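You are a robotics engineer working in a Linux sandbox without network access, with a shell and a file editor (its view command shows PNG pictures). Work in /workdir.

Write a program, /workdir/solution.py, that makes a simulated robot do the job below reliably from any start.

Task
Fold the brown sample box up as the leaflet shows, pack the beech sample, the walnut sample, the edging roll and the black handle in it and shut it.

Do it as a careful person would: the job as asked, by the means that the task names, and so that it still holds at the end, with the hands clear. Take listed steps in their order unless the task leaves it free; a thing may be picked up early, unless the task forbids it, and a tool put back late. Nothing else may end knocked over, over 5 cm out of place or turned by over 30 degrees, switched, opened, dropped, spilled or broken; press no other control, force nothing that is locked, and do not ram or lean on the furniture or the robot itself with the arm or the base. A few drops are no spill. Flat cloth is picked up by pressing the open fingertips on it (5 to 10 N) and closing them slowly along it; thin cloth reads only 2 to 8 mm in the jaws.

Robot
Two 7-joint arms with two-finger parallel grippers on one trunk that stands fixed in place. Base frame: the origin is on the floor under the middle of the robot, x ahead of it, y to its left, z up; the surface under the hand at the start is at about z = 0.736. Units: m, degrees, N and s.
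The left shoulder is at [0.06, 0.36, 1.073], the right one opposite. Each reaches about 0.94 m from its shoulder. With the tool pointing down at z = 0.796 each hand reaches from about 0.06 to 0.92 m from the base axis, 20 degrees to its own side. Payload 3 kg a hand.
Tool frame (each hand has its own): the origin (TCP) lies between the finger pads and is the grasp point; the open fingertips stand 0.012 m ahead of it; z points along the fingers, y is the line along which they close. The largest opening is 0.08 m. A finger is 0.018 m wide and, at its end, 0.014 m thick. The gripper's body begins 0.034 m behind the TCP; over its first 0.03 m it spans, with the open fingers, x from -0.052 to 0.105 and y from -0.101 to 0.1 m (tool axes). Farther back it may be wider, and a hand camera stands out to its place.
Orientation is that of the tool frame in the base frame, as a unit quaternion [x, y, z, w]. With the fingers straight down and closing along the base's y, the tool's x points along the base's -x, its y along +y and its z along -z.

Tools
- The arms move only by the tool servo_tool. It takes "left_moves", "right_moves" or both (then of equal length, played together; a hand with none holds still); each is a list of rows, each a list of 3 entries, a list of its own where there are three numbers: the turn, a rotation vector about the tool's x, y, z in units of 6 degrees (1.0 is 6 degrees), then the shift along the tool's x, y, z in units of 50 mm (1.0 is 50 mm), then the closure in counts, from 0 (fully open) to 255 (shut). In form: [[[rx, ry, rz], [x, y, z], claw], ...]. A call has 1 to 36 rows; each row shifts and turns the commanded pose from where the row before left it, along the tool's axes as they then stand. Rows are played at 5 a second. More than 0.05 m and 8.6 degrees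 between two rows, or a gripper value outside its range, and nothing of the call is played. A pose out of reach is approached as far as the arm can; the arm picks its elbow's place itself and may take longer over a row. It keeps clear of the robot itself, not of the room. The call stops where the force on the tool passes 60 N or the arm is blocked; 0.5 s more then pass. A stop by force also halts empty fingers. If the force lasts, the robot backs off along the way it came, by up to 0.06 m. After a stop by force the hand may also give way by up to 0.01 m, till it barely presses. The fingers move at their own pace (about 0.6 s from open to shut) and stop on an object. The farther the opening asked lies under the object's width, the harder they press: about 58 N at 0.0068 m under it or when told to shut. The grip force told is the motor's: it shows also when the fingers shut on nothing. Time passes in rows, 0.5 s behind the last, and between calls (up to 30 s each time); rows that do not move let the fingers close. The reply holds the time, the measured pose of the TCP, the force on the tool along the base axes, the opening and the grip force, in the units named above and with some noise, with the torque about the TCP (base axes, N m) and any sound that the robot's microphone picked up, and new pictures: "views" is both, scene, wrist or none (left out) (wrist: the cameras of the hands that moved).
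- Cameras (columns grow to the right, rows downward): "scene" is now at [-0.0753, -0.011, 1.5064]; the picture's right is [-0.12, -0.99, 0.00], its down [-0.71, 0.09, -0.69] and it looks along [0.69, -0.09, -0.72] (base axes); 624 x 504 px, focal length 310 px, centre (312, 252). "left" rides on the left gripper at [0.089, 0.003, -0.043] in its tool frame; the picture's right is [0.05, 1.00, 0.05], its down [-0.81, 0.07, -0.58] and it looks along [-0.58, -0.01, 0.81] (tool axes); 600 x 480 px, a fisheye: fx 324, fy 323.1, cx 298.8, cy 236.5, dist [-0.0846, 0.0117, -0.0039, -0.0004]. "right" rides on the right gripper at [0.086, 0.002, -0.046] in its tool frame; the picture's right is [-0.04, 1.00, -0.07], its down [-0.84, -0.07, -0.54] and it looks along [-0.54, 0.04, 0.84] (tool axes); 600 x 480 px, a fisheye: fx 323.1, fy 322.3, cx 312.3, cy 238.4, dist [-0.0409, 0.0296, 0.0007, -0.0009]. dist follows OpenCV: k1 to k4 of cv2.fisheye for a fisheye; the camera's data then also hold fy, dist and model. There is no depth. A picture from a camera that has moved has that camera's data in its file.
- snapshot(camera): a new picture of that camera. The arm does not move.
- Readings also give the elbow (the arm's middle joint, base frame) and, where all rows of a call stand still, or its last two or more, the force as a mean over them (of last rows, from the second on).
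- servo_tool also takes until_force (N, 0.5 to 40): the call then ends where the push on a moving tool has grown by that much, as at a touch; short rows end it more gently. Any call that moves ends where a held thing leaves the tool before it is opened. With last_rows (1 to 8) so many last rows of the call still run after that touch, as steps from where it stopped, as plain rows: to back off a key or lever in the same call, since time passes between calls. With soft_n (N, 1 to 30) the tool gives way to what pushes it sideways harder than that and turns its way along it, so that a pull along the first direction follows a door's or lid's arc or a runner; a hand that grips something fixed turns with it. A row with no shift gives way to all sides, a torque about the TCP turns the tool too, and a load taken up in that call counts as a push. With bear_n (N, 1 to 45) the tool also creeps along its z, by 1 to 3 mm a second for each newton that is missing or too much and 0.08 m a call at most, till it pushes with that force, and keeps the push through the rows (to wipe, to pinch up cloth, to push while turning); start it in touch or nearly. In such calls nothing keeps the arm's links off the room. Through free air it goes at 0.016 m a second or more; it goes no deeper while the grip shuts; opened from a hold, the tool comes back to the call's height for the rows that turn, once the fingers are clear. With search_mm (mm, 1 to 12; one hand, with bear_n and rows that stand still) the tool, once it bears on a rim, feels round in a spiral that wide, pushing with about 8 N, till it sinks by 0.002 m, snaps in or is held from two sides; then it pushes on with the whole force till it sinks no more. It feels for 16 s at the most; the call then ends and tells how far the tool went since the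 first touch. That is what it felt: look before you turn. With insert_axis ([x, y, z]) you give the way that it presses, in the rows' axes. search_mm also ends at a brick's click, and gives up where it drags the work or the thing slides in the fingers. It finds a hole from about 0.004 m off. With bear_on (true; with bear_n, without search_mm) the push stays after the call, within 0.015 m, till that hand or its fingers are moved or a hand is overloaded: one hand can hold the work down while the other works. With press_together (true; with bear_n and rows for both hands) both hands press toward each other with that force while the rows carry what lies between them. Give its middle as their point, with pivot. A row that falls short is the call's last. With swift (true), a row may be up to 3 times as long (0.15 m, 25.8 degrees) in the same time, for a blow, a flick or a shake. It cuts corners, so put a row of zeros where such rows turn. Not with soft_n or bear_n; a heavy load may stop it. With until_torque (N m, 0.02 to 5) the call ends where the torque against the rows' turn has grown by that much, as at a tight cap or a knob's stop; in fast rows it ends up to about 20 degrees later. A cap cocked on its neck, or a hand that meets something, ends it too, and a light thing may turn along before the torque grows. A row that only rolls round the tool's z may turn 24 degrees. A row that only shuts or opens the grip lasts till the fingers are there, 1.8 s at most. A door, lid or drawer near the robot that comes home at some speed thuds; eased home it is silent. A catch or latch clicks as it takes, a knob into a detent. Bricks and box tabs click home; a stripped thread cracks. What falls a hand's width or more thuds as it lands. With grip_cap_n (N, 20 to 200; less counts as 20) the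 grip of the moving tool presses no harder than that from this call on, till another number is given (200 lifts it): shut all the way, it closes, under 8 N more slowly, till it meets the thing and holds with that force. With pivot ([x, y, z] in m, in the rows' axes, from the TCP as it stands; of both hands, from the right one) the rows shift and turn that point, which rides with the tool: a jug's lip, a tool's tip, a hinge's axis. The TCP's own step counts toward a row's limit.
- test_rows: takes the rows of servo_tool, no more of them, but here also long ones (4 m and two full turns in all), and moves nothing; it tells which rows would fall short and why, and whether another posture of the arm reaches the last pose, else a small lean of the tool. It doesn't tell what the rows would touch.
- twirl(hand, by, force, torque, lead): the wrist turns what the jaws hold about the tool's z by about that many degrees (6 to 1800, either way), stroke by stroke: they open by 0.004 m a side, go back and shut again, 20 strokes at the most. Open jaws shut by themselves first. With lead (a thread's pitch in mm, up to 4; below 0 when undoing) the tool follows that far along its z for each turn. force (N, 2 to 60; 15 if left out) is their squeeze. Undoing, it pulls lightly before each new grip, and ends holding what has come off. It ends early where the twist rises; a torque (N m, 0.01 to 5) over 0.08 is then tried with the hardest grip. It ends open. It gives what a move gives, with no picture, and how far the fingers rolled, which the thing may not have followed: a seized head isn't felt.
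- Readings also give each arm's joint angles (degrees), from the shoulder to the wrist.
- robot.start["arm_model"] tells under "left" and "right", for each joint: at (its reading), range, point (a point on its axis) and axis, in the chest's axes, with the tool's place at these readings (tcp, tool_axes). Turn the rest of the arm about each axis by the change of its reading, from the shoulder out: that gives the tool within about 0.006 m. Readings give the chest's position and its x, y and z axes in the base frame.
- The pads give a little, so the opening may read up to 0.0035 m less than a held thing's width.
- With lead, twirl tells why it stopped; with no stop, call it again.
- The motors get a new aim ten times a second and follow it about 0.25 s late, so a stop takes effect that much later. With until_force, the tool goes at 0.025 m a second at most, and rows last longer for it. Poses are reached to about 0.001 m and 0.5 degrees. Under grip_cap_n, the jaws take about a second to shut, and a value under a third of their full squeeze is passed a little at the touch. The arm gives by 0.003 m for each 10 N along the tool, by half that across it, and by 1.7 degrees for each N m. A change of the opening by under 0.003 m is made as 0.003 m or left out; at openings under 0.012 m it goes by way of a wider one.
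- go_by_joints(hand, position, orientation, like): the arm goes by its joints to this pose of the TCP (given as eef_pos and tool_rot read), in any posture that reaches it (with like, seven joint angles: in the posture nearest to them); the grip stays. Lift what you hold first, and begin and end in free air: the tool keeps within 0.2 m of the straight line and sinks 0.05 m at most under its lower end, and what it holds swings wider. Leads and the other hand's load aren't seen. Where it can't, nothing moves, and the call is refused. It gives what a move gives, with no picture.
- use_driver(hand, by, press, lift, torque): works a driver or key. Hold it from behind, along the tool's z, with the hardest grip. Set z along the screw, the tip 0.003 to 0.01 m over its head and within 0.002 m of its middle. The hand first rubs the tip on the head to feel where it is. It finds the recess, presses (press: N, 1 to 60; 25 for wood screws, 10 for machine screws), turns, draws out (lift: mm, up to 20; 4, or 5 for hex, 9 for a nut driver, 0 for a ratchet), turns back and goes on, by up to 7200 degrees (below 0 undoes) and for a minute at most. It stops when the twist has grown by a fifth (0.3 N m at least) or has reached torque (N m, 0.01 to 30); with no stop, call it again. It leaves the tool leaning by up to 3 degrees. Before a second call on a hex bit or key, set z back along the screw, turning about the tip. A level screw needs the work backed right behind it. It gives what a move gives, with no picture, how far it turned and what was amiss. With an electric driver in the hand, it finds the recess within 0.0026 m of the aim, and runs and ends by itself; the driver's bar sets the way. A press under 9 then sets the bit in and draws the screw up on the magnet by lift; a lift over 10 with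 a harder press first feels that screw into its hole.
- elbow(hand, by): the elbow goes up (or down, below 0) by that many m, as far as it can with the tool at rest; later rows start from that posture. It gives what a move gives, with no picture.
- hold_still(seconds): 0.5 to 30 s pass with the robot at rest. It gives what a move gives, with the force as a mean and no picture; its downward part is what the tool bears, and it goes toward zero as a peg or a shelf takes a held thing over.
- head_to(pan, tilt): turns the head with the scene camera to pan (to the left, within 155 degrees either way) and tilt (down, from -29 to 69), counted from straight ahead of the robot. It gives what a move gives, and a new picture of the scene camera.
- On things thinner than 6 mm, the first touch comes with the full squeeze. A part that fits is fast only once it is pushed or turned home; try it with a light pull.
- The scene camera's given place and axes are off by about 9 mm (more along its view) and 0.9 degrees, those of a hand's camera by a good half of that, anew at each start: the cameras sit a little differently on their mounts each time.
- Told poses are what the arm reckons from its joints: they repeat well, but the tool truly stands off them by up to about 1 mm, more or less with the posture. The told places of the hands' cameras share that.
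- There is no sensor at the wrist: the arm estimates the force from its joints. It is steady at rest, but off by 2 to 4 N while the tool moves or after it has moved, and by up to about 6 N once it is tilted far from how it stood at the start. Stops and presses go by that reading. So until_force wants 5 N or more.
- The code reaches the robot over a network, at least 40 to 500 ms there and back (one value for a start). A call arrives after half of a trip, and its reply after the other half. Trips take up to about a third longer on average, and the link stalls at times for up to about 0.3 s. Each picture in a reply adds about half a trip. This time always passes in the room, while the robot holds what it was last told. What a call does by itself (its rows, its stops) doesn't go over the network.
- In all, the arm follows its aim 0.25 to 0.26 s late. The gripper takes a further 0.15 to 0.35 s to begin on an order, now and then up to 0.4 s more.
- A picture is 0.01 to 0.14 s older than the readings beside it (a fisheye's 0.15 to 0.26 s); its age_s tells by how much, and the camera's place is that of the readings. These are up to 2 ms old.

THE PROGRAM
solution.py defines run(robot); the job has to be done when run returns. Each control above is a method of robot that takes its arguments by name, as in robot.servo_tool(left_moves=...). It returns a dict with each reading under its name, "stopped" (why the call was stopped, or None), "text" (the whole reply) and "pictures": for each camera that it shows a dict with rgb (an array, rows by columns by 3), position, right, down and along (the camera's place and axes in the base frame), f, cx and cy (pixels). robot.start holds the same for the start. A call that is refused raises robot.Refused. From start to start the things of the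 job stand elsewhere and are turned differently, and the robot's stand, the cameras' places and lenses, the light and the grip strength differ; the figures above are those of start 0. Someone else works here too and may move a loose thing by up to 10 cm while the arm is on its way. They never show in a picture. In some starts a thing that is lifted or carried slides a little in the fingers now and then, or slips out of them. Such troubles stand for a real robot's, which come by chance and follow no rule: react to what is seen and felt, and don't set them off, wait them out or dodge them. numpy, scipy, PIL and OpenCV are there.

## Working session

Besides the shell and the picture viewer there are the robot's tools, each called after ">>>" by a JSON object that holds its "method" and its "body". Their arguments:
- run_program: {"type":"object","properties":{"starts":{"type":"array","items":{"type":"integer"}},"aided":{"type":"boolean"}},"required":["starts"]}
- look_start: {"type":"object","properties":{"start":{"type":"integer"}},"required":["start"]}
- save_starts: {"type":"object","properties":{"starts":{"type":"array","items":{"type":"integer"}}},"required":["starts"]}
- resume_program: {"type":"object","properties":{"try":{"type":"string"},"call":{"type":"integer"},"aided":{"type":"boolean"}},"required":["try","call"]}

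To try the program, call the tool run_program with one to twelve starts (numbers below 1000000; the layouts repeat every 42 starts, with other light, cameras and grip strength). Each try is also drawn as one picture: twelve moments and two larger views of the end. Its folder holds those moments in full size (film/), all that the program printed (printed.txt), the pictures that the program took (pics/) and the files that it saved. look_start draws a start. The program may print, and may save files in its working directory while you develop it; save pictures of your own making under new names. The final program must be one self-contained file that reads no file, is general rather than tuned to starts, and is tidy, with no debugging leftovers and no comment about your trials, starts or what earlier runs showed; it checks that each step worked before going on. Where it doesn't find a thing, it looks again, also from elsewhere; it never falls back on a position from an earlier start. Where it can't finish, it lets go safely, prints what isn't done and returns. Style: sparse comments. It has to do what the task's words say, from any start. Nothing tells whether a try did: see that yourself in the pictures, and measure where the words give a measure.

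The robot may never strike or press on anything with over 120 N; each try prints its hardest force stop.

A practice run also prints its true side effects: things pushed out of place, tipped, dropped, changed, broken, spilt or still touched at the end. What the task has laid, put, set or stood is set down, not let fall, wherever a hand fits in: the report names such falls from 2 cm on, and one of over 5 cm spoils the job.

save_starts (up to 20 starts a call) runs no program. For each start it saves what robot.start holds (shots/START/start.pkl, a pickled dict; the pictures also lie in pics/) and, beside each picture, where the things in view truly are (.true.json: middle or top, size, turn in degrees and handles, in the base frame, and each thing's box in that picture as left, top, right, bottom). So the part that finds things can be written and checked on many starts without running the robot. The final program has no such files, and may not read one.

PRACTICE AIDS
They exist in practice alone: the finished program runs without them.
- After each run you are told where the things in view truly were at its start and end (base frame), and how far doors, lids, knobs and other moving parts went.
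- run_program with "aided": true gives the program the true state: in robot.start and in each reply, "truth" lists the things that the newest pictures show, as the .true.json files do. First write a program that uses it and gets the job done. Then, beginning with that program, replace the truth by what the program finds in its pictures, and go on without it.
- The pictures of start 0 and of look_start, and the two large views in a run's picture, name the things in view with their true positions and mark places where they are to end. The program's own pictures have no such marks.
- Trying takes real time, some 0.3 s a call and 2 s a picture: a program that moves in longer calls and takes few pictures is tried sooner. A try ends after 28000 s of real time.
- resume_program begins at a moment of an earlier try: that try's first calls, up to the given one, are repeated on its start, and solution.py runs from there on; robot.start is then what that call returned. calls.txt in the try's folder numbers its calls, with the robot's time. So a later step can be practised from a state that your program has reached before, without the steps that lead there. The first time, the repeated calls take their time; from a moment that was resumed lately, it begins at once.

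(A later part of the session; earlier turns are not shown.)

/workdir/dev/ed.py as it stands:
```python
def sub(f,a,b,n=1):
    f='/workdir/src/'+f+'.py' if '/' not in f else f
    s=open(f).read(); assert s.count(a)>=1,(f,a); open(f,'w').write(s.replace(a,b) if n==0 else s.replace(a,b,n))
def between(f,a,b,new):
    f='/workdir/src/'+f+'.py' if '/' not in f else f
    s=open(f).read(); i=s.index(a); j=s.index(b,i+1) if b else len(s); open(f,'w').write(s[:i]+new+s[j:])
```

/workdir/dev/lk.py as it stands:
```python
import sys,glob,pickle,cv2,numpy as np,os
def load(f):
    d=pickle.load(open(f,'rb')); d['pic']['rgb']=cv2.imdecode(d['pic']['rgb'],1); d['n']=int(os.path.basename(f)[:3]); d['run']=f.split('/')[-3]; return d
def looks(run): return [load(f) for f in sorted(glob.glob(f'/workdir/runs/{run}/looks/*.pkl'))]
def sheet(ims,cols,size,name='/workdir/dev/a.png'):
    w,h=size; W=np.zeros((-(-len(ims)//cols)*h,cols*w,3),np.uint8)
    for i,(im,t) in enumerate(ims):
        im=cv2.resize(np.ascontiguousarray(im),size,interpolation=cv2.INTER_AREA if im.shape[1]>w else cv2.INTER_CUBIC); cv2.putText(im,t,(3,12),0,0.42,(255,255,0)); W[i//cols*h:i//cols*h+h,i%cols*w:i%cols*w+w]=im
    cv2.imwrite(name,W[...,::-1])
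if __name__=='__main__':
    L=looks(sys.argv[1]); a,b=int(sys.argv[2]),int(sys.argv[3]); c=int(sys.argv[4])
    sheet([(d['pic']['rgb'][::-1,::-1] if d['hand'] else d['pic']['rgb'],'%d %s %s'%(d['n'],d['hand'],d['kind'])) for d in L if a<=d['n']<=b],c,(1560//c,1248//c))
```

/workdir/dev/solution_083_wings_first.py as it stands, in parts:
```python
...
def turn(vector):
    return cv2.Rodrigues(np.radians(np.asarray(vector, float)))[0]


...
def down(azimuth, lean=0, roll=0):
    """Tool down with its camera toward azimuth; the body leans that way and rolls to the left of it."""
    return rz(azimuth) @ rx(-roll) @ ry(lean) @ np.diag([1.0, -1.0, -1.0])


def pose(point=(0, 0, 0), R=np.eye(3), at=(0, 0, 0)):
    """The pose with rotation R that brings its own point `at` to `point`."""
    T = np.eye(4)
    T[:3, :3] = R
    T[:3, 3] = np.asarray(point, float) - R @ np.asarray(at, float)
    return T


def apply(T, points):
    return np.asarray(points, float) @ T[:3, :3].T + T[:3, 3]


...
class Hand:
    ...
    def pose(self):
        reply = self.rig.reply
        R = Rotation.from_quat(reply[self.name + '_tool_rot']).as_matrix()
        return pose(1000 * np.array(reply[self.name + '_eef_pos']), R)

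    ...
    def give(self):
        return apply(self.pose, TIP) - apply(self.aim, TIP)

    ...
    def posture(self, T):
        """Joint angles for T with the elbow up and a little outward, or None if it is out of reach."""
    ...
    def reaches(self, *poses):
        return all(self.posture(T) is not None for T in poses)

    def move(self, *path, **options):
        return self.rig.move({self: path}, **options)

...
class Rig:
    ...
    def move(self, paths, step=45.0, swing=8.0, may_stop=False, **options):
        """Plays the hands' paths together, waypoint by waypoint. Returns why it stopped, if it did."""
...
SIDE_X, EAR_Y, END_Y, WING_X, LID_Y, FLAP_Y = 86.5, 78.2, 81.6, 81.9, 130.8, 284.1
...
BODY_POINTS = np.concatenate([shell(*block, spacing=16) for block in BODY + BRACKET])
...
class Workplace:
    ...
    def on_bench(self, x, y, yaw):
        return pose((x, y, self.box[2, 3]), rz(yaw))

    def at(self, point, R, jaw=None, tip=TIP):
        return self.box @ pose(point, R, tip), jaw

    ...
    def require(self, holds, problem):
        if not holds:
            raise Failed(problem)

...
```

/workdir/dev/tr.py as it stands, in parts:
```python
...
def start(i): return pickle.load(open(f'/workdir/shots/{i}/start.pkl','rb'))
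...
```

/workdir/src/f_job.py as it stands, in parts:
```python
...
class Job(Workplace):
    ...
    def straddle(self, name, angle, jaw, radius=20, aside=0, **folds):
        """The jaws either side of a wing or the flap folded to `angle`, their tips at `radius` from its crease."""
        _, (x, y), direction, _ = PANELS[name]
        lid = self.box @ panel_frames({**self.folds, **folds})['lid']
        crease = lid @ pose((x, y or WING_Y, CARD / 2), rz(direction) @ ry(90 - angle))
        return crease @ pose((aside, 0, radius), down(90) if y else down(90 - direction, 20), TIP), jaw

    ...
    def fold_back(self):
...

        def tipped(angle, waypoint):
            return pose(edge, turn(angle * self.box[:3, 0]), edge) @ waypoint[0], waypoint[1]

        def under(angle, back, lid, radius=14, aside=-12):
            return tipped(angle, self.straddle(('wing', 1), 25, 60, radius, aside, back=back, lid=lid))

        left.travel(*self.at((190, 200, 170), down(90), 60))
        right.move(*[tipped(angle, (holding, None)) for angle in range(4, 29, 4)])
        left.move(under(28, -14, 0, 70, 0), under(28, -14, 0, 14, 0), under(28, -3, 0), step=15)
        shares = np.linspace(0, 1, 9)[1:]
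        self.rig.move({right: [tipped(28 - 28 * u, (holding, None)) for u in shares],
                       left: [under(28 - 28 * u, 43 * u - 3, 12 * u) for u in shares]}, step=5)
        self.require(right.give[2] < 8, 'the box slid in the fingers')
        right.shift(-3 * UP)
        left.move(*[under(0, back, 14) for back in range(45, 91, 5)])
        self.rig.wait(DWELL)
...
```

```bash
cd /workdir && cat src/e_place.py src/z_dev.py
```

```text
class Workplace:
    """What is known of the box and the things round it, and the ways of finding it out."""

    def __init__(self, robot):
        self.rig = Rig(robot)
        self.left, self.right = self.rig.left, self.rig.right
        self.hands = {1: self.left, -1: self.right}
        self.box = pose((0, 0, 736))
        self.folds = dict.fromkeys(PANELS, 0.0)
        self.stand, self.items = None, {}

    @property
    def yaw(self):
        return wrap(heading(self.box), 60)

    def on_bench(self, x, y, yaw):
        return pose((x, y, self.box[2, 3]), rz(yaw))

    def at(self, point, R, jaw=None, tip=TIP):
        return self.box @ pose(point, R, tip), jaw

    def shift(self, hand, by, **options):
        hand.shift(self.box[:3, :3] @ np.array(by, float), **options)

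    def height(self, hand, tip=TIP):
        return apply(hand.pose, tip)[2] - self.box[2, 3]

    def rise(self, hand, height=130):
        if self.height(hand) < height - 2:
            hand.shift(UP * (height + self.box[2, 3] - apply(hand.aim, TIP)[2]))

    def rest(self, *hands):
        for hand in hands:
            self.rise(hand)
        self.rig.move({hand: hand.route(pose((440, 560 * hand.side, self.box[2, 3] + 260), down(180)), 80)
                       for hand in hands})

    def require(self, holds, problem):
        if not holds:
            raise Failed(problem)

    def touch(self, hand, spot, R, jaw=60, level=CARD):
        """Sets the fingertips on the card at a known level, which also tells the bench's height."""
        tip = (9 if R[2, 0] < -0.05 else 0, 0, 12)
        hand.move(self.at((*spot, level + 55), R, jaw, tip), self.at((*spot, level + 9), R, jaw, tip))
        hand.move(self.at((*spot, level - 3), R, jaw, tip), step=1.5)
        for _ in range(3):
            if hand.give[2] > 1.8:
                break
            hand.shift(-3 * UP, step=1.5)
        self.require(hand.give[2] > 1.8, 'the fingers did not meet the card')
        if level == CARD:
            self.box = pose(UP * (self.height(hand, tip) - CARD)) @ self.box

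    def view(self, hand=None):
        camera, hidden = hand.name if hand else 'scene', []
        self.rig.wait(0.5)
        picture = self.rig.call('snapshot', camera=camera)['pictures'][camera]
        for other in (self.left, self.right):
            blocks = finger_blocks(other.gap) + ([] if other is hand else BODY + BRACKET)
            hidden += [apply(other.pose, shell(*np.add(block, (-4, 4)), spacing=30)) for block in blocks]
        return View(picture, hand.mount if hand else np.eye(4), hidden)

    def hover(self, hand, point, azimuth, height=190):
        """A view from as nearly above the point as the arm comes with ease."""
        shoulder = apply(self.rig.chest, 1000 * hand.model['point'][0])[:2]
        way = np.minimum(point[:2], 700) - shoulder
        x, y = shoulder + way * min(1, 720 / np.linalg.norm(way))
        hand.travel(pose((x, y, self.box[2, 3] + height), down(azimuth), TIP), 80)
        return self.view(hand)

    def marks(self, view, names=PANELS, folds=None):
        return box_marks(folds or self.folds, apply(inverse(self.box), view.eye), names)

    def measure_fold(self, view, name, angles=range(0, 125, 2)):
        def support(angle):
            marks = self.marks(view, [name] if name[0] == 'side' else carried_by(name), {**self.folds, name: angle})
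            seen = agreement(view, moved(self.box, marks))
            return seen.sum() / (len(seen) + 4) - 1e-4 * abs(angle - self.folds[name])

        angle = max(angles, key=support)
        self.require(support(angle) > 0.17, 'a fold cannot be made out')
        self.folds[name] = angle
        return angle

    def look(self, hand, *changed):
        """Finds the box by the panels that have not changed, then the fold angles of those that have."""
        view = self.view(hand)
        loose = [('side', s) for s in (1, -1) if self.folds['side', s] > 45 > self.folds['front']]
        moving = [name for parent in (*changed, *loose) for name in carried_by(parent)]
        marks = self.marks(view, [name for name in PANELS if name not in moving])
        box, score = locate(view, marks, self.box, 18, 6, (-3, 0, 3), 4.0, trust=0.01)
        if score < 0.55:
            far, far_score = locate(view, marks, self.box, 120, 10, np.arange(-30, 31, 5), 5.0)
            if far_score > score + 0.15:
                box, score = far, far_score
        self.require(score > 0.35, 'the box is not where it should be')
        self.box = box
        for name in changed:
            self.measure_fold(view, name, range(-40 if name[0] == 'ear' else 0, 125, 2))
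        return view

    def find_box(self):
        """Finds the box roughly with the head's camera."""
        for pan, tilt in ((3, 48), (20, 52), (-14, 44)):
            self.rig.call('head_to', pan=pan, tilt=tilt)
            view = self.view()
            marks = box_marks(self.folds, 1000 * UP)
            box, score = locate(view, marks[marks[:, 6] == 0], self.on_bench(600, 120, 0), 300, 15,
                                np.arange(0, 360, 6), 3.0)
            if score > 0.4:
                self.box = box
                return view
        raise Failed('the box was not found')

    def find_stand(self, scene, views):
        rough, _ = locate(scene, STAND_MARKS, self.on_bench(850, 150, 0), 300, 12, np.arange(-16, 17, 4), 2.0)
        view = max(views, key=lambda view: len(agreement(view, moved(rough, STAND_MARKS))))
        foot, score = locate(view, STAND_MARKS, rough, 48, 6, (-3, 0, 3), 3.0)
        self.require(score > 0.5, "the leaflet's stand was not found")
        self.stand = Block(foot @ pose(R=ry(27), at=(-100, 0, 0)), (200, 420, 297))

    def search(self, views, names, least):
        """Finds items in the views, the clearest first. Returns the names of those that it did not find."""
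        plan, missing = Plan(views, self.box[2, 3]), list(names)
        spots = shell((450, 800), (-300, 150), (0, 1))
        beside_box = np.any(np.abs(apply(inverse(self.box), spots)[:, :2] - (0, 70)) > (140, 260), axis=1)
        colours = self.right.card_colour, plan.colour_at(spots[beside_box])

        def vacant(place):
            known = [item for name, item in self.items.items() if name not in missing]
            return clearance([place + 8 * UP], [self.stand] + known) > 4

        while missing:
            fits = {name: search_item(views, plan, name, *colours, vacant) for name in missing}
            name = max(fits, key=lambda name: fits[name][1])
            if fits[name][1] < least:
                break
            self.items[name] = fits[name][0]
            missing.remove(name)
        return missing

    def find_items(self, names, views=()):
        right, views = self.right, list(views)
        self.rest(self.left)
        self.rise(right)
        over_box = [(apply(self.box, (0, y, 0)), azimuth) for y, azimuth in ((10, 280), (-120, 200), (-60, 330))]
        further = [((660, -380), 215), ((640, -200), 270), ((420, -180), 300)]
        for spots, least in (([] if views else SURVEY_SPOTS, 0.45), (over_box, 0.42), (further, 0.33)):
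            views += [self.hover(right, spot, azimuth, 200) for spot, azimuth in spots]
            names = self.search(views, names, least)
            if not names:
                return
        raise Failed(f'the {names[0]} was not found')

    def sees_item(self, hand, name):
        """Whether an item lies about where it should. The nearer its fit, the fainter it may be."""
        expected = self.items[name]
        item, score = fit_item(self.view(hand), name, expected.frame, hand.card_colour, 15, 30)
        seen = score > min(0.42, 0.22 + 0.018 * np.linalg.norm(item.place - expected.place))
        if seen:
            self.items[name] = item
        return seen

    def find_item(self, hand, name):
        if not self.sees_item(hand, name):
            self.find_items([name])

    def survey(self):
        left, right = self.left, self.right
        self.rest(left, right)
        scene = self.find_box()
        views = {left: [self.hover(left, apply(self.box, (0, y, 0)), azimuth)
                        for y, azimuth in ((160, 185), (-40, 185), (20, 35))]}
        self.box = max((locate(view, FLAT_MARKS, self.box @ flip, 45, 7.5, (-4, 0, 4), 4.0)
                        for view, flip in product(views[left], (pose(), pose((0, 140, 0), rz(180))))),
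                       key=lambda found: found[1])[0]
        R = down(120 - self.yaw)
        left.travel(*self.at((0, 30, 45), R, 60))
        self.require(not left.lower(*self.at((0, 30, -35), R)), 'the fingers did not meet the card')
        self.box = pose(UP * (self.height(left) - CARD)) @ self.box
        self.touch(left, (0, 30), R)
        self.rest(left)
        spots = [(apply(self.box, (0, 120, 0)), 325), (apply(self.box, (0, -40, 0)), 215)] + SURVEY_SPOTS
        views[right] = [self.hover(right, spot, azimuth, 200) for spot, azimuth in spots]
        self.box, score = calibrate(views, self.box)
        self.require(score > 0.6, 'the cameras do not agree on the blank')
        for hand, own in views.items():
            hand.mount = own[0].mount
            hand.card_colour = Plan(own, self.box[2, 3]).colour_at(apply(self.box, shell((-70, 70), (-70, 70), (0, 1))))
        self.find_stand(scene, views[left] + views[right])
        self.find_items(ITEMS, views[right])


# ---------------------------------------------------------------- development only
import os, pickle, time, glob, traceback, sys
from scipy.spatial import cKDTree
sys.path.insert(0,'/workdir'); sys.path.insert(0,'/workdir/dev')
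from lib import true_pose
np.set_printoptions(precision=1,suppress=True,linewidth=200)
LOG=['log.txt']
def log(*a):
    with open(LOG[0],'a') as f: print(*a,file=f)
TN={'right side':('side',1),'left side':('side',-1),'right front ear':('ear',1,-1),'left front ear':('ear',-1,-1),'right back ear':('ear',1,1),'left back ear':('ear',-1,1),'front wall':'front','wall top':'top','inner wall':'inner','back wall':'back','lid':'lid','right lid wing':('wing',1),'left lid wing':('wing',-1),'lid flap':'flap'}
def short(k): return k if isinstance(k,str) else k[0]+''.join('+' if v>0 else '-' for v in k[1:])
def true_item(t,z):
    s=1000*np.array(t['size']); s=(s[1],s[2],s[0]) if 'handle' in t['name'] else (s[1],s[0],s[2])
    return Block(pose((*(1000*np.array(t['centre'][:2])),z),rz(t['yaw']+90)),s)
def stand_block(x,y,yaw,z): return Block(pose((x,y,z),rz(yaw)@ry(27),(-100,0,0)),(200,420,297))
def true_stand(t,z):
    yaw=t['yaw']+90; c,s=cs(yaw); return stand_block(1000*t['centre'][0]-96*c,1000*t['centre'][1]-96*s,yaw,z)
def arm_balls(h,q):
    T,P,A=h.forward(q); f=A[4]*np.sign(A[4]@(P[4]-P[3])); z=T[:3,2]
    side=A[5]*np.sign(A[5]@np.cross(P[6]-P[5],z))*-h.side
    seg=lambda a,b,r:np.c_[np.linspace(a,b,6),np.full(6,r)]
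    G=apply(T,gripper_points(h.jaw))[::3]
    return np.r_[seg(P[3]-A[3]*60,P[3]+A[3]*60,60),seg(P[4]-f*310,P[4]-f*210,60),seg(P[4]-f*200+side*60,P[4]+side*85,35),seg(P[5]-side*10,P[5]+side*70,50),seg(P[6]-z*150,P[6]-z*20,47)]
NARROW=np.concatenate([shell(*b) for b in BODY[:3]+BRACKET])
def gpts(j): return np.concatenate([NARROW]+[shell(*b) for b in finger_blocks(j)])
class DevRig(Rig):
    def __init__(s,robot):
        super().__init__(robot); s.n=0; s.T={}; s.seen={}; s.old={}; s.worst={}; s.note(robot.start); s.job=None; s.trace=[]
    def note(s,rep):
        for t in rep.get('truth') or []: s.T[t['name']]=t; s.seen[t['name']]=s.n
        if rep.get('truth'): s.trep=rep
    def true_folds(s): return {v:s.T['brown sample box '+k]['now'] for k,v in TN.items() if s.seen.get('brown sample box '+k)==s.n}
    def call(s,tool,**kw):
        s.n+=1; rep=super().call(tool,**kw); s.note(rep)
        for l in rep['text'].split('\n'):
            if 'out of reach' in l and 'short by' in l: log('  !',s.n,l[:10],l[58:170])
            if 'heard' in l and 'click, click' not in l: log('  !',s.n,l[:100])
        if rep.get('stopped') and s.n>20: log('  !',s.n,'STOP',rep['stopped'][11:70].replace('the force on the tool changed by as muc','touch'))
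        if s.job:
            j=s.job; R=j.box[:3,:3].T; out='%d %s %s t%.0f'%(s.n,[f.name for f in traceback.extract_stack() if f.name not in('call','move','shift','grip','wait','<lambda>')][-1],tool[:5],s.reply['time_s'])
            def ch(k,v,tol):
                if k in s.old and np.max(np.abs(np.array(v)-s.old[k]))<tol: return False
                s.old[k]=np.array(v); return True
            out+=''.join(' %s=%.0f'%(short(k),v) for k,v in s.true_folds().items() if ch(k,v,1.5))
            if s.seen.get('brown sample box')==s.n:
                t=s.T['brown sample box']; v=[*apply(inverse(j.box),1000*np.array(t['centre'])),wrap(t['yaw']-j.yaw),t['tilt']]
                if ch('box',v,1.5): out+=' box %.0f %.0f %.0f y%.0f t%.0f'%tuple(v)
            for h in (s.left,s.right):
                if ch(h.name+'e',R@h.give,1.2): out+=' %s:e %.1f %.1f %.1f'%(h.name[0],*(R@h.give))
                if ch(h.name+'F',R@h.force,4): out+=' %s:F %.0f %.0f %.0f'%(h.name[0],*(R@h.force))
                if ch(h.name+'g',h.gap,0.4) and abs(h.gap-h.jaw)>1.8: out+=' %s:g%.1f'%(h.name[0],h.gap)
            with open(LOG[0].replace('log','trace'),'a') as f: print(out,file=f)
            a,b=arm_balls(s.left,s.left.joints),arm_balls(s.right,s.right.joints)
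            s.low('arms',(np.linalg.norm(a[:,None,:3]-b[None,:,:3],axis=2)-a[:,3:]-b[:,3]).min())
            for h in (s.left,s.right): s.low('elbow',(h.forward(h.joints)[1][3][2]-j.box[2,3])/5); s.low('q5',-abs(h.joints[4]))
        return rep
    def low(s,k,v):
        if v<s.worst.get(k,(1e9,))[0]: s.worst[k]=(round(float(v)),s.n)
    def move(s,paths,**kw):
        if s.job:
            cur={h:(h.aim,h.jaw) for h in (s.left,s.right)}
            for i in range(max(map(len,paths.values()))):
                new=dict(cur)
                for h,p in paths.items(): w=p[min(i,len(p)-1)]; new[h]=(w[0],cur[h][1] if w[1] is None else w[1])
                n=1+int(max(np.linalg.norm(new[h][0][:3,3]-cur[h][0][:3,3])+2*np.linalg.norm(turn_vector((inverse(new[h][0])@cur[h][0])[:3,:3])) for h in cur)/40)
                for t in np.linspace(0,1,n+1)[1:]:
                    G=[apply(blend(cur[h][0],new[h][0],t),gpts(new[h][1])[::2]) for h in cur]
                    if np.linalg.norm(G[0].mean(0)-G[1].mean(0))<300: s.low('grips',cKDTree(G[0]).query(G[1],distance_upper_bound=40)[0].min().clip(0,99))
                    for g in G:
                        s.low('body',g[:len(NARROW)//2,2].min()-s.job.box[2,3])
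                        if s.job.stand: s.low('stand',s.job.stand.distance(g))
                        if s.job.items and 'pack' not in s.job.stage and 'room' not in s.job.stage and 'shut' not in s.job.stage: s.low('items',clearance(g,s.job.items.values()))
                cur=new
        return super().move(paths,**kw)
RealRig=Rig; Rig=DevRig
class DevJob(Job):
    stage=''; res=[]; panels=()
    def view(s,hand=None):
        v=super().view(hand); rig=s.rig; kind=[f.name for f in traceback.extract_stack() if f.name not in('view','<listcomp>','<lambda>')][-1]
        pic=dict(v.lens,rgb=cv2.imencode('.png',v.lens['rgb'])[1]); os.makedirs('looks',exist_ok=True); s.truth=rig.trep['truth'] if rig.seen and max(rig.seen.values())==rig.n else None
        pickle.dump(dict(kind=kind,stage=s.stage,hand=hand and hand.name,pic=pic,panels=s.panels,card=hand and hand.card_colour,mount=v.mount,poses={h.name:(h.pose,h.gap) for h in (s.left,s.right)},box=s.box,folds=dict(s.folds),items={k:(b.frame,b.size) for k,b in s.items.items()},truth=s.truth,T=rig.T),open('looks/%03d.pkl'%rig.n,'wb'))
        return v
    def box_err(s):
        x=s.truth and true_pose(dict(truth=s.truth))
        if x is None: return np.zeros(3)
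        d=inverse(s.on_bench(1000*x[0],1000*x[1],x[2]))@s.box; return np.array([*d[:2,3],heading(d)])
    def look(s,hand,*panels):
        old=s.box; s.panels=panels; r=super().look(hand,*panels); e=s.box_err(); d=inverse(old)@s.box; f=s.rig.true_folds()
        if np.hypot(*d[:2,3])>8 or abs(heading(d))>3: log('  ',s.rig.n,'box moved',d[:2,3],round(heading(d),1))
        if np.hypot(*e[:2])>3.5 or abs(e[2])>1.3: log('  !',s.rig.n,'look err',e)
        if HELP and s.truth:
            s.folds.update({k:f[k] for k in panels if k in f})
            if np.hypot(*e[:2])>4: s.box=s.box@inverse(pose((*e[:2],0),rz(e[2])))
        return r
    def measure_fold(s,v,k,*a):
        r=super().measure_fold(v,k,*a); f=s.rig.true_folds()
        if abs(r-f.get(k,r))>5 or k=='lid' or r<35: s.res+=['%s=%.0f'%(short(k),r)+('/%.0f'%f[k] if k in f else '')]
        return r
    def survey(s):
        super().survey(); t=s.rig.T.get('brown sample box')
        s.res=(['z %.1f'%(s.box[2,3]-1000*t['foot_top_z'][0]),s.box_err()] if t else [])
    def item_err(s,name,tag):
        if name not in s.rig.T: return
        t=true_item(s.rig.T[name],s.box[2,3]); e=inverse(t.frame)@s.items[name].frame; a=0 if 'sample' not in name else wrap(heading(e),0,180)
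        if np.hypot(*e[:2,3])>(6 if tag=='see' else 12) or abs(a)>8: log('  !',s.rig.n,tag,name,'err',e[:2,3],round(a))
    def sees_item(s,hand,name):
        s.panels=name; r=super().sees_item(hand,name)
        if not r: log('  !',s.rig.n,name,'not seen')
        s.item_err(name,'see'); return r
    def search(s,views,names,least):
        m=super().search(views,names,least)
        if m: log('  !',s.rig.n,'missing',m)
        for n in names:
            if n not in m: s.item_err(n,'search')
        return m
    def lever(s,hand,name,spot,width,squeeze):
        if squeeze>4: log('  !',s.rig.n,'second lever',name)
        super().lever(hand,name,spot,width,squeeze)
    def lock_front(s):
        n=s.rig.n; r=super().lock_front(); f=s.rig.true_folds(); s.res+=['lock %d top=%s ff%s'%(s.rig.n-n,f.get('top'),s.rig.reply['right_finger_force'])]; return r
    def release(s,hand,T):
        n=s.rig.n; super().release(hand,T)
        if s.rig.n-n>4: log('  !',n,'clung',s.rig.n-n)
    def is_shut(s,hand):
        r=super().is_shut(hand); f=s.rig.true_folds(); s.res+=['shut %s %.0f'%(r,f.get('lid',0)+f.get('back',0))]; return r
    def stand_back(s):
        log('  FAILED',s.rig.n,sys.exc_info()[1])
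        for c in ('scene','left','right'): s.rig.call('snapshot',camera=c)
        if not RETRY: raise RuntimeError('stop')
        super().stand_back()
HELP=False; RETRY=True
def run(robot,cls=None,until=None):
    job=(cls or DEVJOB)(robot); rig=job.rig; rig.job=job; first=0; t0=time.time(); st=robot.start
    key=lambda r:np.r_[r['left_eef_pos'],r['right_eef_pos'],r['time_s']/1000]
    if st['time_s']>1:
        d,f=min(((pickle.load(open(f,'rb')),f) for f in glob.glob('/workdir/runs/*/ck_*.pkl')),key=lambda x:np.linalg.norm(x[0]['key']-key(st)))
        log('resumed',f); first=d['step']; rig.n=d['n']; rig.T=d['T']; rig.clicks=d['clicks']
        job.__dict__.update(d['job']); job.items={k:Block(*v) for k,v in d['items'].items()}; job.stand=Block(*d['stand'])
        for h in (job.left,job.right): h.aim,h.jaw,h.mount,h.card_colour=d[h.name]
    for i,(name,step) in enumerate(job.steps()):
        if i<first: continue
        if i>(until or UNTIL): break
        job.stage=name; job.res=[]; rig.worst={}; err=None
        try: err=job.attempt(step)
        except RuntimeError as e: err=e
        except Failed as e: err=e
        except Exception: err=traceback.format_exc()
        lim=dict(arms=25,grips=8,body=10,stand=8,items=6,elbow=50,q5=-130)
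        log(i,name[-14:],'c%d t%.0f'%(rig.n+1,rig.reply['time_s']),*job.res,*['%s%s'%(k,v) for k,v in rig.worst.items() if v[0]<lim[k]])
        if err:
            log('FAILED',err)
            for c in ('scene','left','right'): rig.call('snapshot',camera=c)
            break
        rig.wait(0.5)
        if LOG[0]=='log.txt': pickle.dump(dict(key=key(rig.reply),step=i+1,n=rig.n,T=rig.T,clicks=rig.clicks,job={k:v for k,v in job.__dict__.items() if k not in('rig','left','right','hands','items','stand','bench_views')},items={k:(v.frame,v.size) for k,v in job.items.items()},stand=(job.stand.frame,job.stand.size),**{h.name:(h.aim,h.jaw,h.mount,h.card_colour) for h in (job.left,job.right)}),open('ck_%d.pkl'%i,'wb'))
    log('real %.0f'%(time.time()-t0))
DEVJOB=DevJob; UNTIL=99
```

```bash
cd /workdir && ls; ls dev; ls -d runs/* 2>/dev/null | tail -5; cat dev/q dev/t dev/build dev/final dev/x; cat dev/s.py dev/ed.py dev/v18.py
```

```text
__pycache__
dev
lib.py
pics
runs
shots
solution.py
src
start0
steps.py
a.png
b.png
build
c.png
ck
d
dry.py
ed.py
final
kin.py
lay.py
lib_v1.py
lk.py
m.png
m.py
opt.py
p
plot.py
q
s.py
sides1.py
slots.py
slots2.py
solution_058.py
solution_083_wings_first.py
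src_v052
src_v083
stands.pkl
steps_v1.py
t
t_drag.py
tr.py
v1.py
v10.py
v11.py
v12.py
v13.py
v14.py
v15.py
v16.py
v17.py
v18.py
v2.py
v3.py
v4.py
v5.py
v6.py
v7.py
v8.py
v9.py
x
x_block.py
x_cling.py
x_cling2.py
x_head.py
x_sq.py
runs/082_start188
runs/082_start190
runs/082_start191
runs/083_start191
runs/084_start190
#!/bin/bash
/workdir/dev/p $1 | sed -E 's/\[[0-9]+ c[0-9]+( (flap|wing.|lid)=[0-9\/]+)?\] //g; s/\[0 c4[0-9] z[^]]*\]\] //; s/a move was stopped: stopped in //; s/; the commanded pose.*//' | grep -v '^real' | cut -c1-200
#!/bin/bash
awk -v a=$2 -v b=$3 '$1>=a && $1<=b && !($2=="view" && NF==4)' /workdir/runs/0${1/_/_start}/trace.txt | sed 's/ servo t[0-9]*//' | cut -c1-${4:-130}
#!/bin/bash
# build [extra python line]
cd /workdir; cat src/[a-y]_*.py src/z_dev.py > solution.py; echo "$1" >> solution.py; python3 -c "import ast;ast.parse(open('solution.py').read())"
#!/bin/bash
cd /workdir; cat src/[a-y]_*.py > solution.py; python3 -c "import ast;ast.parse(open('solution.py').read())"; awk 'length>120{print FILENAME":"FNR": long"}' src/[a-y]_*.py; wc -l solution.py
#!/bin/bash
cd /workdir; cat src/[a-y]_*.py dev/x_head.py - > solution.py; python3 -c "import ast;ast.parse(open('solution.py').read())"
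import sys; sys.path.insert(0,'/workdir/dev')
from lk import *
ims=[]
for a in sys.argv[1:]:
    r,k=a.split(':'); r='0'+r.replace('_','_start'); fs=sorted(glob.glob(f'/workdir/runs/{r}/looks/*.pkl')); f=min(fs,key=lambda f:abs(int(f[-7:-4])-int(k))); d=load(f)
    ims.append((d['pic']['rgb'][::-1,::-1] if d['hand'] else d['pic']['rgb'],'%s %d %s'%(r,d['n'],d['kind'])))
    print(r,d['n'],[(t['name'][:4],np.round(1000*np.array(t['centre'])).tolist(),t.get('tilt')) for t in d['truth'] or [] if t['name'] in('beech sample','walnut sample','edging roll','black handle')],d['hand'] and (d['poses'][d['hand']][0][:3,3].round(),round(d['poses'][d['hand']][1])))
sheet(ims,min(3,len(ims)),(520,416))
def sub(f,a,b,n=1):
    f='/workdir/src/'+f+'.py' if '/' not in f else f
    s=open(f).read(); assert s.count(a)>=1,(f,a); open(f,'w').write(s.replace(a,b) if n==0 else s.replace(a,b,n))
def between(f,a,b,new):
    f='/workdir/src/'+f+'.py' if '/' not in f else f
    s=open(f).read(); i=s.index(a); j=s.index(b,i+1) if b else len(s); open(f,'w').write(s[:i]+new+s[j:])
import sys; sys.path.insert(0,'/workdir/dev')
from v15 import *
np.set_printoptions(precision=0,suppress=True)
class R: start=pickle.load(open('/workdir/shots/0/start.pkl','rb'))
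j=Job(R); j.folds['back']=43
def F(name,along):
    parent,crease,direction,_=PANELS[name]
    return j.box@panel_frames(j.folds)[parent]@pose((crease[0] or along,crease[1] or along,CARD/2),rz(direction)),direction
if __name__=='__main__':
  for place in ((650,100,90),):
    j.box=j.on_bench(*place)
    for az,lean in ((90,15),(90,30),(270,-15),(270,-30)):
        for s in (1,-1):
            f,d=F(('wing',s),228); o=[]
            for roll,u,v in ((45,14,14),(-25,-8,18),(75,-20,0)):
                T=f@pose((u,0,v),ry(roll)@down(az-d,lean),TIP); q=j.hands[s].posture(T); o+=[q,round(apply(T,BODY_POINTS)[:,2].min()-736),round(wrap(heading(T),j.hands[s].mid_azimuth))]
            print(az,lean,s,*o)
  for place in (LID_PLACE,(650,100,90)):
    j.box=j.on_bench(*place); f,d=F('flap',0)
    for az,lean in ((180,0),(0,0),(0,30),(0,45)):
        o=[]
        for roll,u,v in ((45,14,14),(-22,-8,18)):
            T=f@pose((u,0,v),ry(roll)@down(az-d,lean),TIP); o+=[j.left.posture(T),round(apply(T,BODY_POINTS)[:,2].min()-736)]
        print(place,az,lean,*o)
```

```bash
cd /workdir && sed -n 305,320p src/f_job.py; cat runs/084_start190/log.txt; dev/t 84_190 293 400; cat runs/084_start190/calls.txt | tail -40 | cut -c1-250; ls runs/084_start190 runs/084_start190/pics | head -50
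```

```text
            self.rise(left)
            raise Failed('the tabs did not click home')
        self.folds.update({name: 90 for wall in ('front', ('side', 1), ('side', -1)) for name in carried_by(wall)})
        left.move(self.astride(-83, 130, 0, 10, 80))
        self.look(left)
        self.rest(left)
        self.let_go(right)

    def straddle(self, name, angle, jaw, radius=20, aside=0, **folds):
        """The jaws either side of a wing or the flap folded to `angle`, their tips at `radius` from its crease."""
        _, (x, y), direction, _ = PANELS[name]
        lid = self.box @ panel_frames({**self.folds, **folds})['lid']
        crease = lid @ pose((x, y or WING_Y, CARD / 2), rz(direction) @ ry(90 - angle))
        return crease @ pose((aside, 0, radius), down(90) if y else down(90 - direction, 20), TIP), jaw

    def look_at_lid(self, hand, *changed):
resumed /workdir/runs/080_start190/ck_8.pkl
  ! 316 right hand  row 6 (row 6: the arm is stretched; short by 0.004 m and 4.0 degrees)
  ! 318 right hand  row 1 (row 1: the arm is stretched; short by 0.004 m and 3.0 degrees)
  FAILED 318 a hand fell short of its aim
9  the back wall c322 t584
FAILED stop
real 44
294 rest side+=90 side-=90 ear--=90 ear++=91 ear-+=91 front=89 top=92 inner=88 back=-0 wing-=0 box -0 2 1 y0 t0 l:e -1.2 0.0 -0.3 
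295 travel ear+-=90
298 pinch box -0 -1 1 y0 t0
299 lower
300 pinch
301 pinch r:g2.8
302 carry box -121 -90 2 y-38 t0
303 let_go box -1 -2 1 y-0 t0 r:e -0.9 -0.6 -0.6
304 rise
305 travel
308 travel
311 pinch
312 lower
313 pinch
314 pinch r:g2.3
315 travel
316 fold_back back=-2 wing+=0 box -1 -5 26 y-0 t18 r:e -1.1 7.5 -3.3
317 fold_back lid=-2 flap=0 r:e 0.4 0.1 -0.1
318 fold_back l:e -0.9 24.2 30.0 r:e -1.1 -11.4 9.0
319 stand_back snaps t584 l:e 0.0 0.0 0.0 r:e 0.0 0.0 0.0
320 stand_back snaps t584
321 stand_back snaps t584
322 run snaps t584
323 run snaps t584
324 run snaps t584
285 534.3 s hold_still
286 535.2 s servo_tool
287 536.3 s servo_tool
288 537.4 s hold_still
289 537.6 s snapshot
290 541.1 s servo_tool
291 542.9 s servo_tool
292 544.0 s servo_tool
293 545.2 s hold_still
294 546.9 s servo_tool
295 548.2 s servo_tool
296 549.4 s hold_still
297 549.5 s snapshot
298 551.3 s servo_tool
299 553.8 s servo_tool
300 555.1 s servo_tool
301 556.4 s servo_tool
302 559.1 s servo_tool
303 560.5 s servo_tool
304 561.6 s servo_tool
305 562.7 s servo_tool
306 563.8 s hold_still
307 564.0 s snapshot
308 565.2 s servo_tool
309 566.4 s hold_still
310 566.6 s snapshot
311 568.6 s servo_tool
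312 570.8 s servo_tool
313 572.2 s servo_tool
314 573.5 s servo_tool
315 576.3 s servo_tool
316 578.1 s servo_tool
317 582.8 s servo_tool
318 583.6 s servo_tool
319 583.8 s snapshot
320 584.1 s snapshot
321 584.3 s snapshot
322 584.5 s snapshot
323 584.8 s snapshot
324 585.0 s snapshot
runs/084_start190:
calls.txt
film
film.png
log.txt
looks
pics
printed.txt
solution.py
trace.txt

runs/084_start190/pics:
341_right.json
341_right.png
351_right.json
351_right.png
354_right.json
354_right.png
364_scene.json
364_scene.png
365_left.json
365_left.png
366_right.json
366_right.png
367_scene.json
367_scene.png
368_left.json
368_left.png
369_right.json
369_right.png
```

View /workdir/start0/pics/000_scene.png

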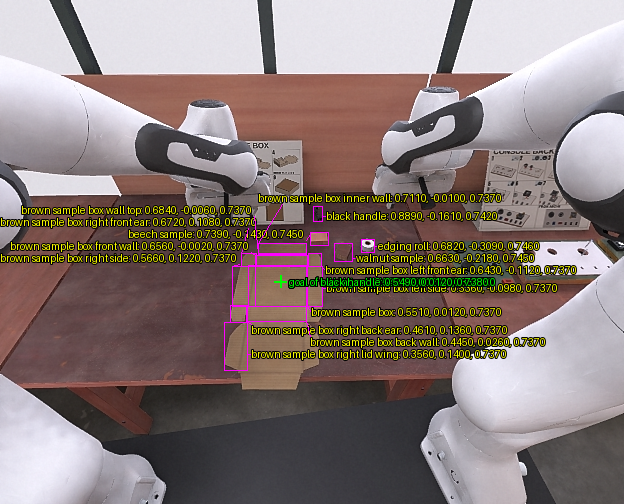

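```bash
cd /workdir && python3 -c "
from PIL import Image
ims=[Image.open('runs/084_start190/pics/%s.png'%n).convert('RGB').resize((560,450)) for n in ('364_scene','365_left','366_right')]
W=Image.new('RGB',(1680,450))
for i,m in enumerate(ims): W.paste(m,(560*i,0))
W.save('dev/a.png')"; ls pics | head; cat dev/src_v083/f_job.py | sed -n '/def fold_wing/,/# Packing/p'
```

```text
    def fold_wing(self, s):
        holder = self.hands[-s]
        spot, R = ((68, 200), down(0, 18)) if s < 0 else ((-45, 165), down(180, 15))
        self.place_box(WINGS_PLACE)
        self.part_hands()
        holder.travel(*self.at((*spot, 130), R, 80))
        self.look(holder)
        self.hold(holder, spot, R, (s, 0))
        self.stand_up(self.hands[s], ('wing', s), 240 + 5 * s, 90, 42.1, 158, 80)
        self.shift(self.hands[s], (s * 60, 0, 0))
        self.rise(holder)

    def fold_flap(self):
        left, right = self.left, self.right
        self.place_box(LID_PLACE)
        right.travel(*self.at((0, 150, 130), down(270), 80))
        self.look(right)
        self.hold(right, (0, 145), down(270, 10), (0, 1))
        self.stand_up(left, 'flap', 0, 180, 41.9, 102, 40)
        self.shift(left, (0, 60, 20))
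        self.rise(right)

    def behind_lid(self, back, lid, roll, along, jaw=0):
        """The left fingers under the lid: by their shanks while it is low, then by their tips."""
        R = rx(-roll) @ down(180)
        if back + lid + roll < 90:
            point = lid_point(back, lid, 155, -1.5) + (155 - along) * R[:, 2]
        else:
            point = lid_point(back, lid, along, -1.5)
        return self.at(point, R, jaw, (0, -13 - jaw / 2, 12))

    def lid_swing(self, back, jaw=0):
        return self.behind_lid(back, 0, np.interp(back, (25, 40), (50, 58)),
                               np.interp(back, (25, 45, 90), (140, 120, 85)), jaw)

    def fold_back(self):
        left, right = self.left, self.right
        self.place_box(LID_PLACE)
        right.travel(*self.at((-70, -20, 130), down(270), 80))
        self.look(right)
        self.pinch(-1, -40, 270, z=33)
        holding, edge = right.aim, apply(self.box, (0, -83, 0))

        def tipped(angle, waypoint):
            return pose(edge, turn(angle * self.box[:3, 0]), edge) @ waypoint[0], waypoint[1]

        def under(angle, back, lid, along):
            return tipped(angle, self.behind_lid(back, lid, 58 + angle, along))

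        self.rig.move({right: [tipped(angle, (holding, None)) for angle in range(4, 29, 4)],
                       left: [self.at((0, 330, 120), rx(-58) @ down(180), 0)]})
        left.move(under(28, -14, 0, 170), under(28, -14, 0, 140), under(28, -3, 0, 138), step=15)
        shares = np.linspace(0, 1, 9)[1:]
        self.rig.move({right: [tipped(28 - 28 * u, (holding, None)) for u in shares],
                       left: [under(28 - 28 * u, 43 * u - 3, 8 * u, 138 - 18 * u) for u in shares]}, step=5)
        self.require(right.give[2] < 8, 'the box slid in the fingers')
        right.shift(-3 * UP)
        left.move(*[self.behind_lid(back, 8, 58, np.interp(back, (40, 85), (120, 85))) for back in range(45, 91, 5)])
        self.rig.wait(DWELL)
        left.move(*map(self.lid_swing, range(90, 24, -5)))
        left.move(self.at((0, 340, 120), rx(-45) @ down(180)), self.at((0, 380, 130), down(180)))
        self.let_go(right, 130)
        self.folds['back'] = 42
        right.move(self.at((0, 10, 130), down(270), 80))
        self.look(right, 'back')
        self.require(self.folds['back'] > 28, 'the back wall does not stay up')

    # Packing
```

View /workdir/dev/a.png

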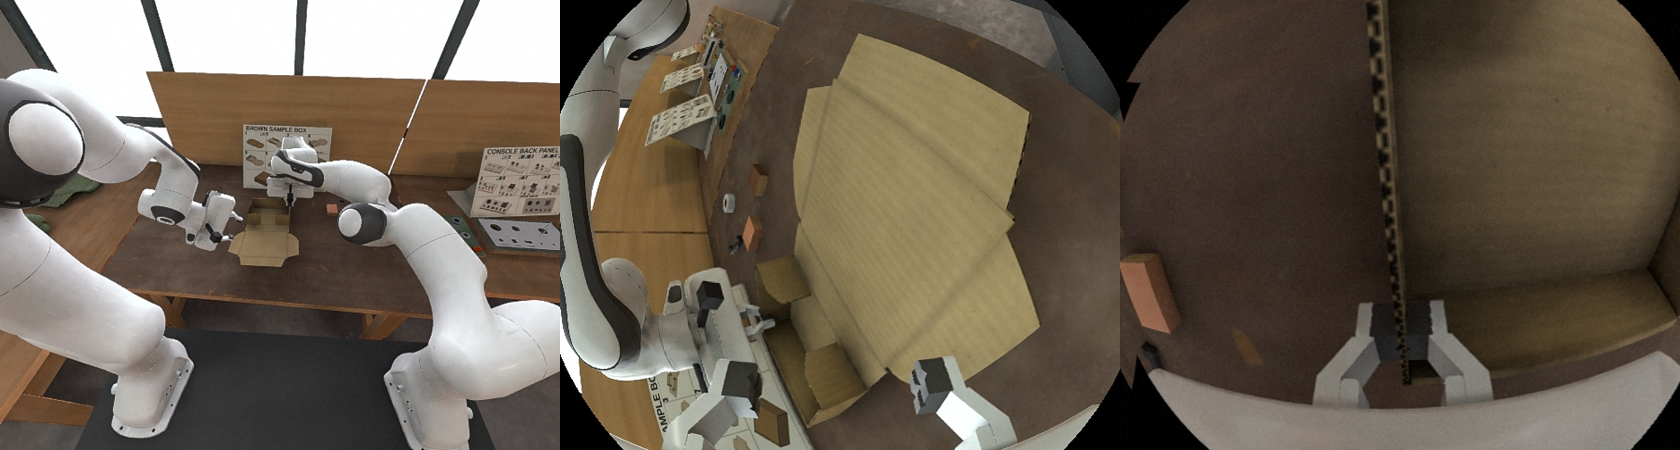

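```bash
cd /workdir && cat dev/v15.py | head -30; cat > dev/v19.py <<'E'
import sys; sys.path.insert(0,'/workdir/dev')
from v15 import *
np.set_printoptions(precision=0,suppress=True,linewidth=200)
class R: start=pickle.load(open('/workdir/shots/0/start.pkl','rb'))
j=Job(R)
for place in ((640,100,90),(620,100,90),(600,100,90),(580,90,90)):
    j.box=j.on_bench(*place); edge=apply(j.box,(0,-83,0)); print(place)
    tip=lambda a,T: pose(edge,turn(a*j.box[:3,0]),edge)@T
    H=j.at((-SIDE_X,-50,33),down(90))[0]
    print(' max tip',max(a for a in range(0,40) if j.right.reaches(tip(a,H))))
    for a,b,l in ((20,-3,0),(0,40,12),(0,65,14),(0,90,14)):
        T=tip(a,j.straddle(('wing',1),25,60,14,-12,back=b,lid=l)[0]); print('  back',a,b,j.left.posture(T),round(apply(T,BODY_POINTS)[:,2].min()-736))
    j.folds['back']=42
    for s in (1,-1):
        print('  wing',s,*[j.hands[s].posture(j.straddle(('wing',s),a,8,r)[0]) for a,r in ((35,110),(35,18),(75,22),(112,22),(10,45),(10,-24))])
E
python3 dev/v19.py
```

```text
import sys,glob; sys.path[:0]=['/workdir','/workdir/dev']
exec(''.join(open(f).read() for f in sorted(glob.glob('/workdir/src/[a-y]_*.py'))))
from lk import *
np.set_printoptions(precision=2,suppress=True,linewidth=220)
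def mkview(d):
    hidden=[]
    for n,(P,g) in d['poses'].items():
        blocks=finger_blocks(g)+([] if n==d['hand'] else BODY+BRACKET)
        hidden+=[apply(P,shell(*np.add(b,(-4,4)),spacing=30)) for b in blocks]
    return View(d['pic'],d['mount'],hidden)
class W(Job):
    def __init__(s,d): s.box=d['box']; s.folds=dict(d['folds']); s.v=mkview(d)
    def view(s,h=None): return s.v
if __name__=='__main__':
  for r in sorted(glob.glob('/workdir/runs/0[5-9]*')):
    fs=sorted(glob.glob(r+'/looks/*.pkl'))
    if not fs: continue
    d=load(fs[-1])
    if 'shut' not in d['stage'] or d['folds']['lid']!=90 or 'mount' not in d: continue
    w=W(d)
    try: v=w.look(None)
    except Failed: print(r,'failed'); continue
    t=d['T']; tr=t.get('brown sample box lid',{}).get('now',0)+t.get('brown sample box back wall',{}).get('now',0)
    edge=trace([(-80,FLAP_Y+1.5),(80,FLAP_Y+1.5)],0,6)
    sides=np.r_[trace([(-83.4,220),(-83.4,FLAP_Y)],0,4),trace([(83.4,FLAP_Y),(83.4,220)],0,4)]
    A=range(66,94,2)
    s2=[agreement(v.contours,moved(w.box@panel_frames({**w.folds,'lid':a})['lid'],sides)).mean() for a in A]
    rim=np.r_[trace([(-SIDE_X,-70),(-SIDE_X,0)],WALL+1.5,4,True),trace([(SIDE_X,-70),(SIDE_X,0)],WALL+1.5,4,True)]
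    print(r[14:],'%.0f'%tr,np.array(s2))
(640, 100, 90)
 max tip 16
  back 20 -3 [ -9.   6.  15. 158. 100.  56. -63.] 51
  back 0 40 [-16.  14.  19. 143.  70.  60. -12.] 81
  back 0 65 [-25.  28.  27. 122.  51.  73.  25.] 127
  back 0 90 [-30.  49.  34.  98.  38.  85.  57.] 109
  wing 1 [-25.   9.  19. 141.  55.  61. -17.] [-11.  11.  17. 147.  69.  53. -22.] [ -2.  11.  19. 138.  21.  50.   8.] [  9.  17.  20. 128. -16.  65.  28.] [-22.  16.  16. 150.  85.  66. -36.] [-13.  17.  18. 151.  97.  62. -39.]
  wing -1 [ -5.  13.  27. 137.  74.  46. -10.] [  5.  21.  29. 135.  86.  36. -16.] [  7.  25.  31. 122.  16.  46.  32.] [ 17.  38.  33.  99. -19.  79.  46.] [ -1.  21.  26. 143. 115.  53. -39.] [  4.  27.  31. 137. 124.  47. -43.]
(620, 100, 90)
 max tip 20
  back 20 -3 [ -9.   4.  15. 161. 101.  56. -64.] 51
  back 0 40 [-14.  12.  17. 146.  72.  60. -14.] 81
  back 0 65 [-24.  25.  24. 126.  53.  73.  23.] 127
  back 0 90 [-29.  46.  32. 102.  41.  85.  55.] 109
  wing 1 [-23.   6.  16. 145.  57.  62. -18.] [ -9.   9.  15. 150.  70.  53. -24.] [  1.   8.  17. 142.  24.  49.   7.] [ 12.  15.  18. 131. -14.  63.  28.] [-22.  14.  15. 153.  86.  66. -37.] [-10.  16.  16. 154.  99.  63. -40.]
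  wing -1 [ -2.  11.  25. 141.  77.  46. -11.] [  8.  18.  27. 138.  89.  37. -18.] [  9.  22.  29. 126.  19.  45.  31.] [ 19.  36.  31. 102. -17.  77.  46.] [  2.  19.  25. 146. 118.  54. -40.] [  6.  25.  29. 139. 126.  49. -44.]
(600, 100, 90)
 max tip 24
  back 20 -3 [ -9.   2.  15. 164. 102.  57. -65.] 51
  back 0 40 [-12.   9.  15. 149.  73.  61. -16.] 81
  back 0 65 [-22.  22.  22. 130.  55.  73.  21.] 127
  back 0 90 [-28.  42.  30. 107.  43.  85.  52.] 109
  wing 1 [-21.   4.  15. 148.  57.  62. -20.] [ -8.   6.  15. 153.  72.  53. -25.] [  4.   5.  15. 145.  26.  48.   6.] [ 15.  12.  16. 135. -12.  62.  28.] [-22.  12.  15. 157.  86.  67. -39.] [ -9.  14.  15. 157. 100.  64. -42.]
  wing -1 [  1.   8.  23. 144.  79.  46. -13.] [ 11.  16.  26. 140.  93.  37. -19.] [ 12.  19.  28. 129.  23.  43.  29.] [ 21.  33.  30. 106. -15.  75.  46.] [  5.  17.  23. 149. 120.  56. -41.] [  9.  23.  28. 142. 129.  50. -45.]
(580, 90, 90)
 max tip 29
  back 20 -3 [ -6.  -0.  15. 167. 105.  57. -66.] 51
  back 0 40 [-10.   7.  15. 153.  76.  60. -17.] 81
  back 0 65 [-19.  19.  21. 133.  57.  73.  19.] 127
  back 0 90 [-26.  39.  28. 111.  46.  84.  49.] 109
  wing 1 [-20.   1.  15. 152.  59.  61. -21.] [ -6.   4.  15. 156.  75.  52. -26.] [  6.   3.  15. 148.  28.  47.   7.] [ 18.  11.  15. 137. -10.  61.  29.] [-21.  11.  15. 160.  89.  67. -41.] [ -7.  12.  15. 160. 103.  64. -44.]
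  wing -1 [  3.   5.  21. 148.  81.  47. -15.] [ 13.  13.  24. 144.  96.  39. -21.] [ 15.  16.  26. 133.  27.  43.  27.] [ 23.  29.  27. 111. -12.  72.  45.] [  7.  15.  21. 153. 121.  58. -42.] [ 12.  20.  26. 146. 131.  53. -46.]
```

```bash
cd /workdir && python3 - <<'E'
import sys; sys.path.insert(0,'dev')
from ed import *
sub('f_job','(640, 100, 90)','(610, 100, 90)')
between('f_job',"        right.move(*[tipped(angle, (holding, None)) for angle in range(4, 29, 4)])","        self.require(right.give[2] < 8, 'the box slid",
"""        right.move(*[tipped(angle, (holding, None)) for angle in range(4, 17, 4)])
        left.move(under(16, -2, 0, 70, 0), under(16, -2, 0, 14, 0), under(16, -2, 0), step=15)
        shares = np.linspace(0, 1, 9)[1:]
        self.rig.move({right: [tipped(16 - 16 * u, (holding, None)) for u in shares],
                       left: [under(16 - 16 * u, 42 * u - 2, 12 * u) for u in shares]}, step=5)
""")
E
dev/build "RETRY=False; UNTIL=12"
```

```text
(no output)
```

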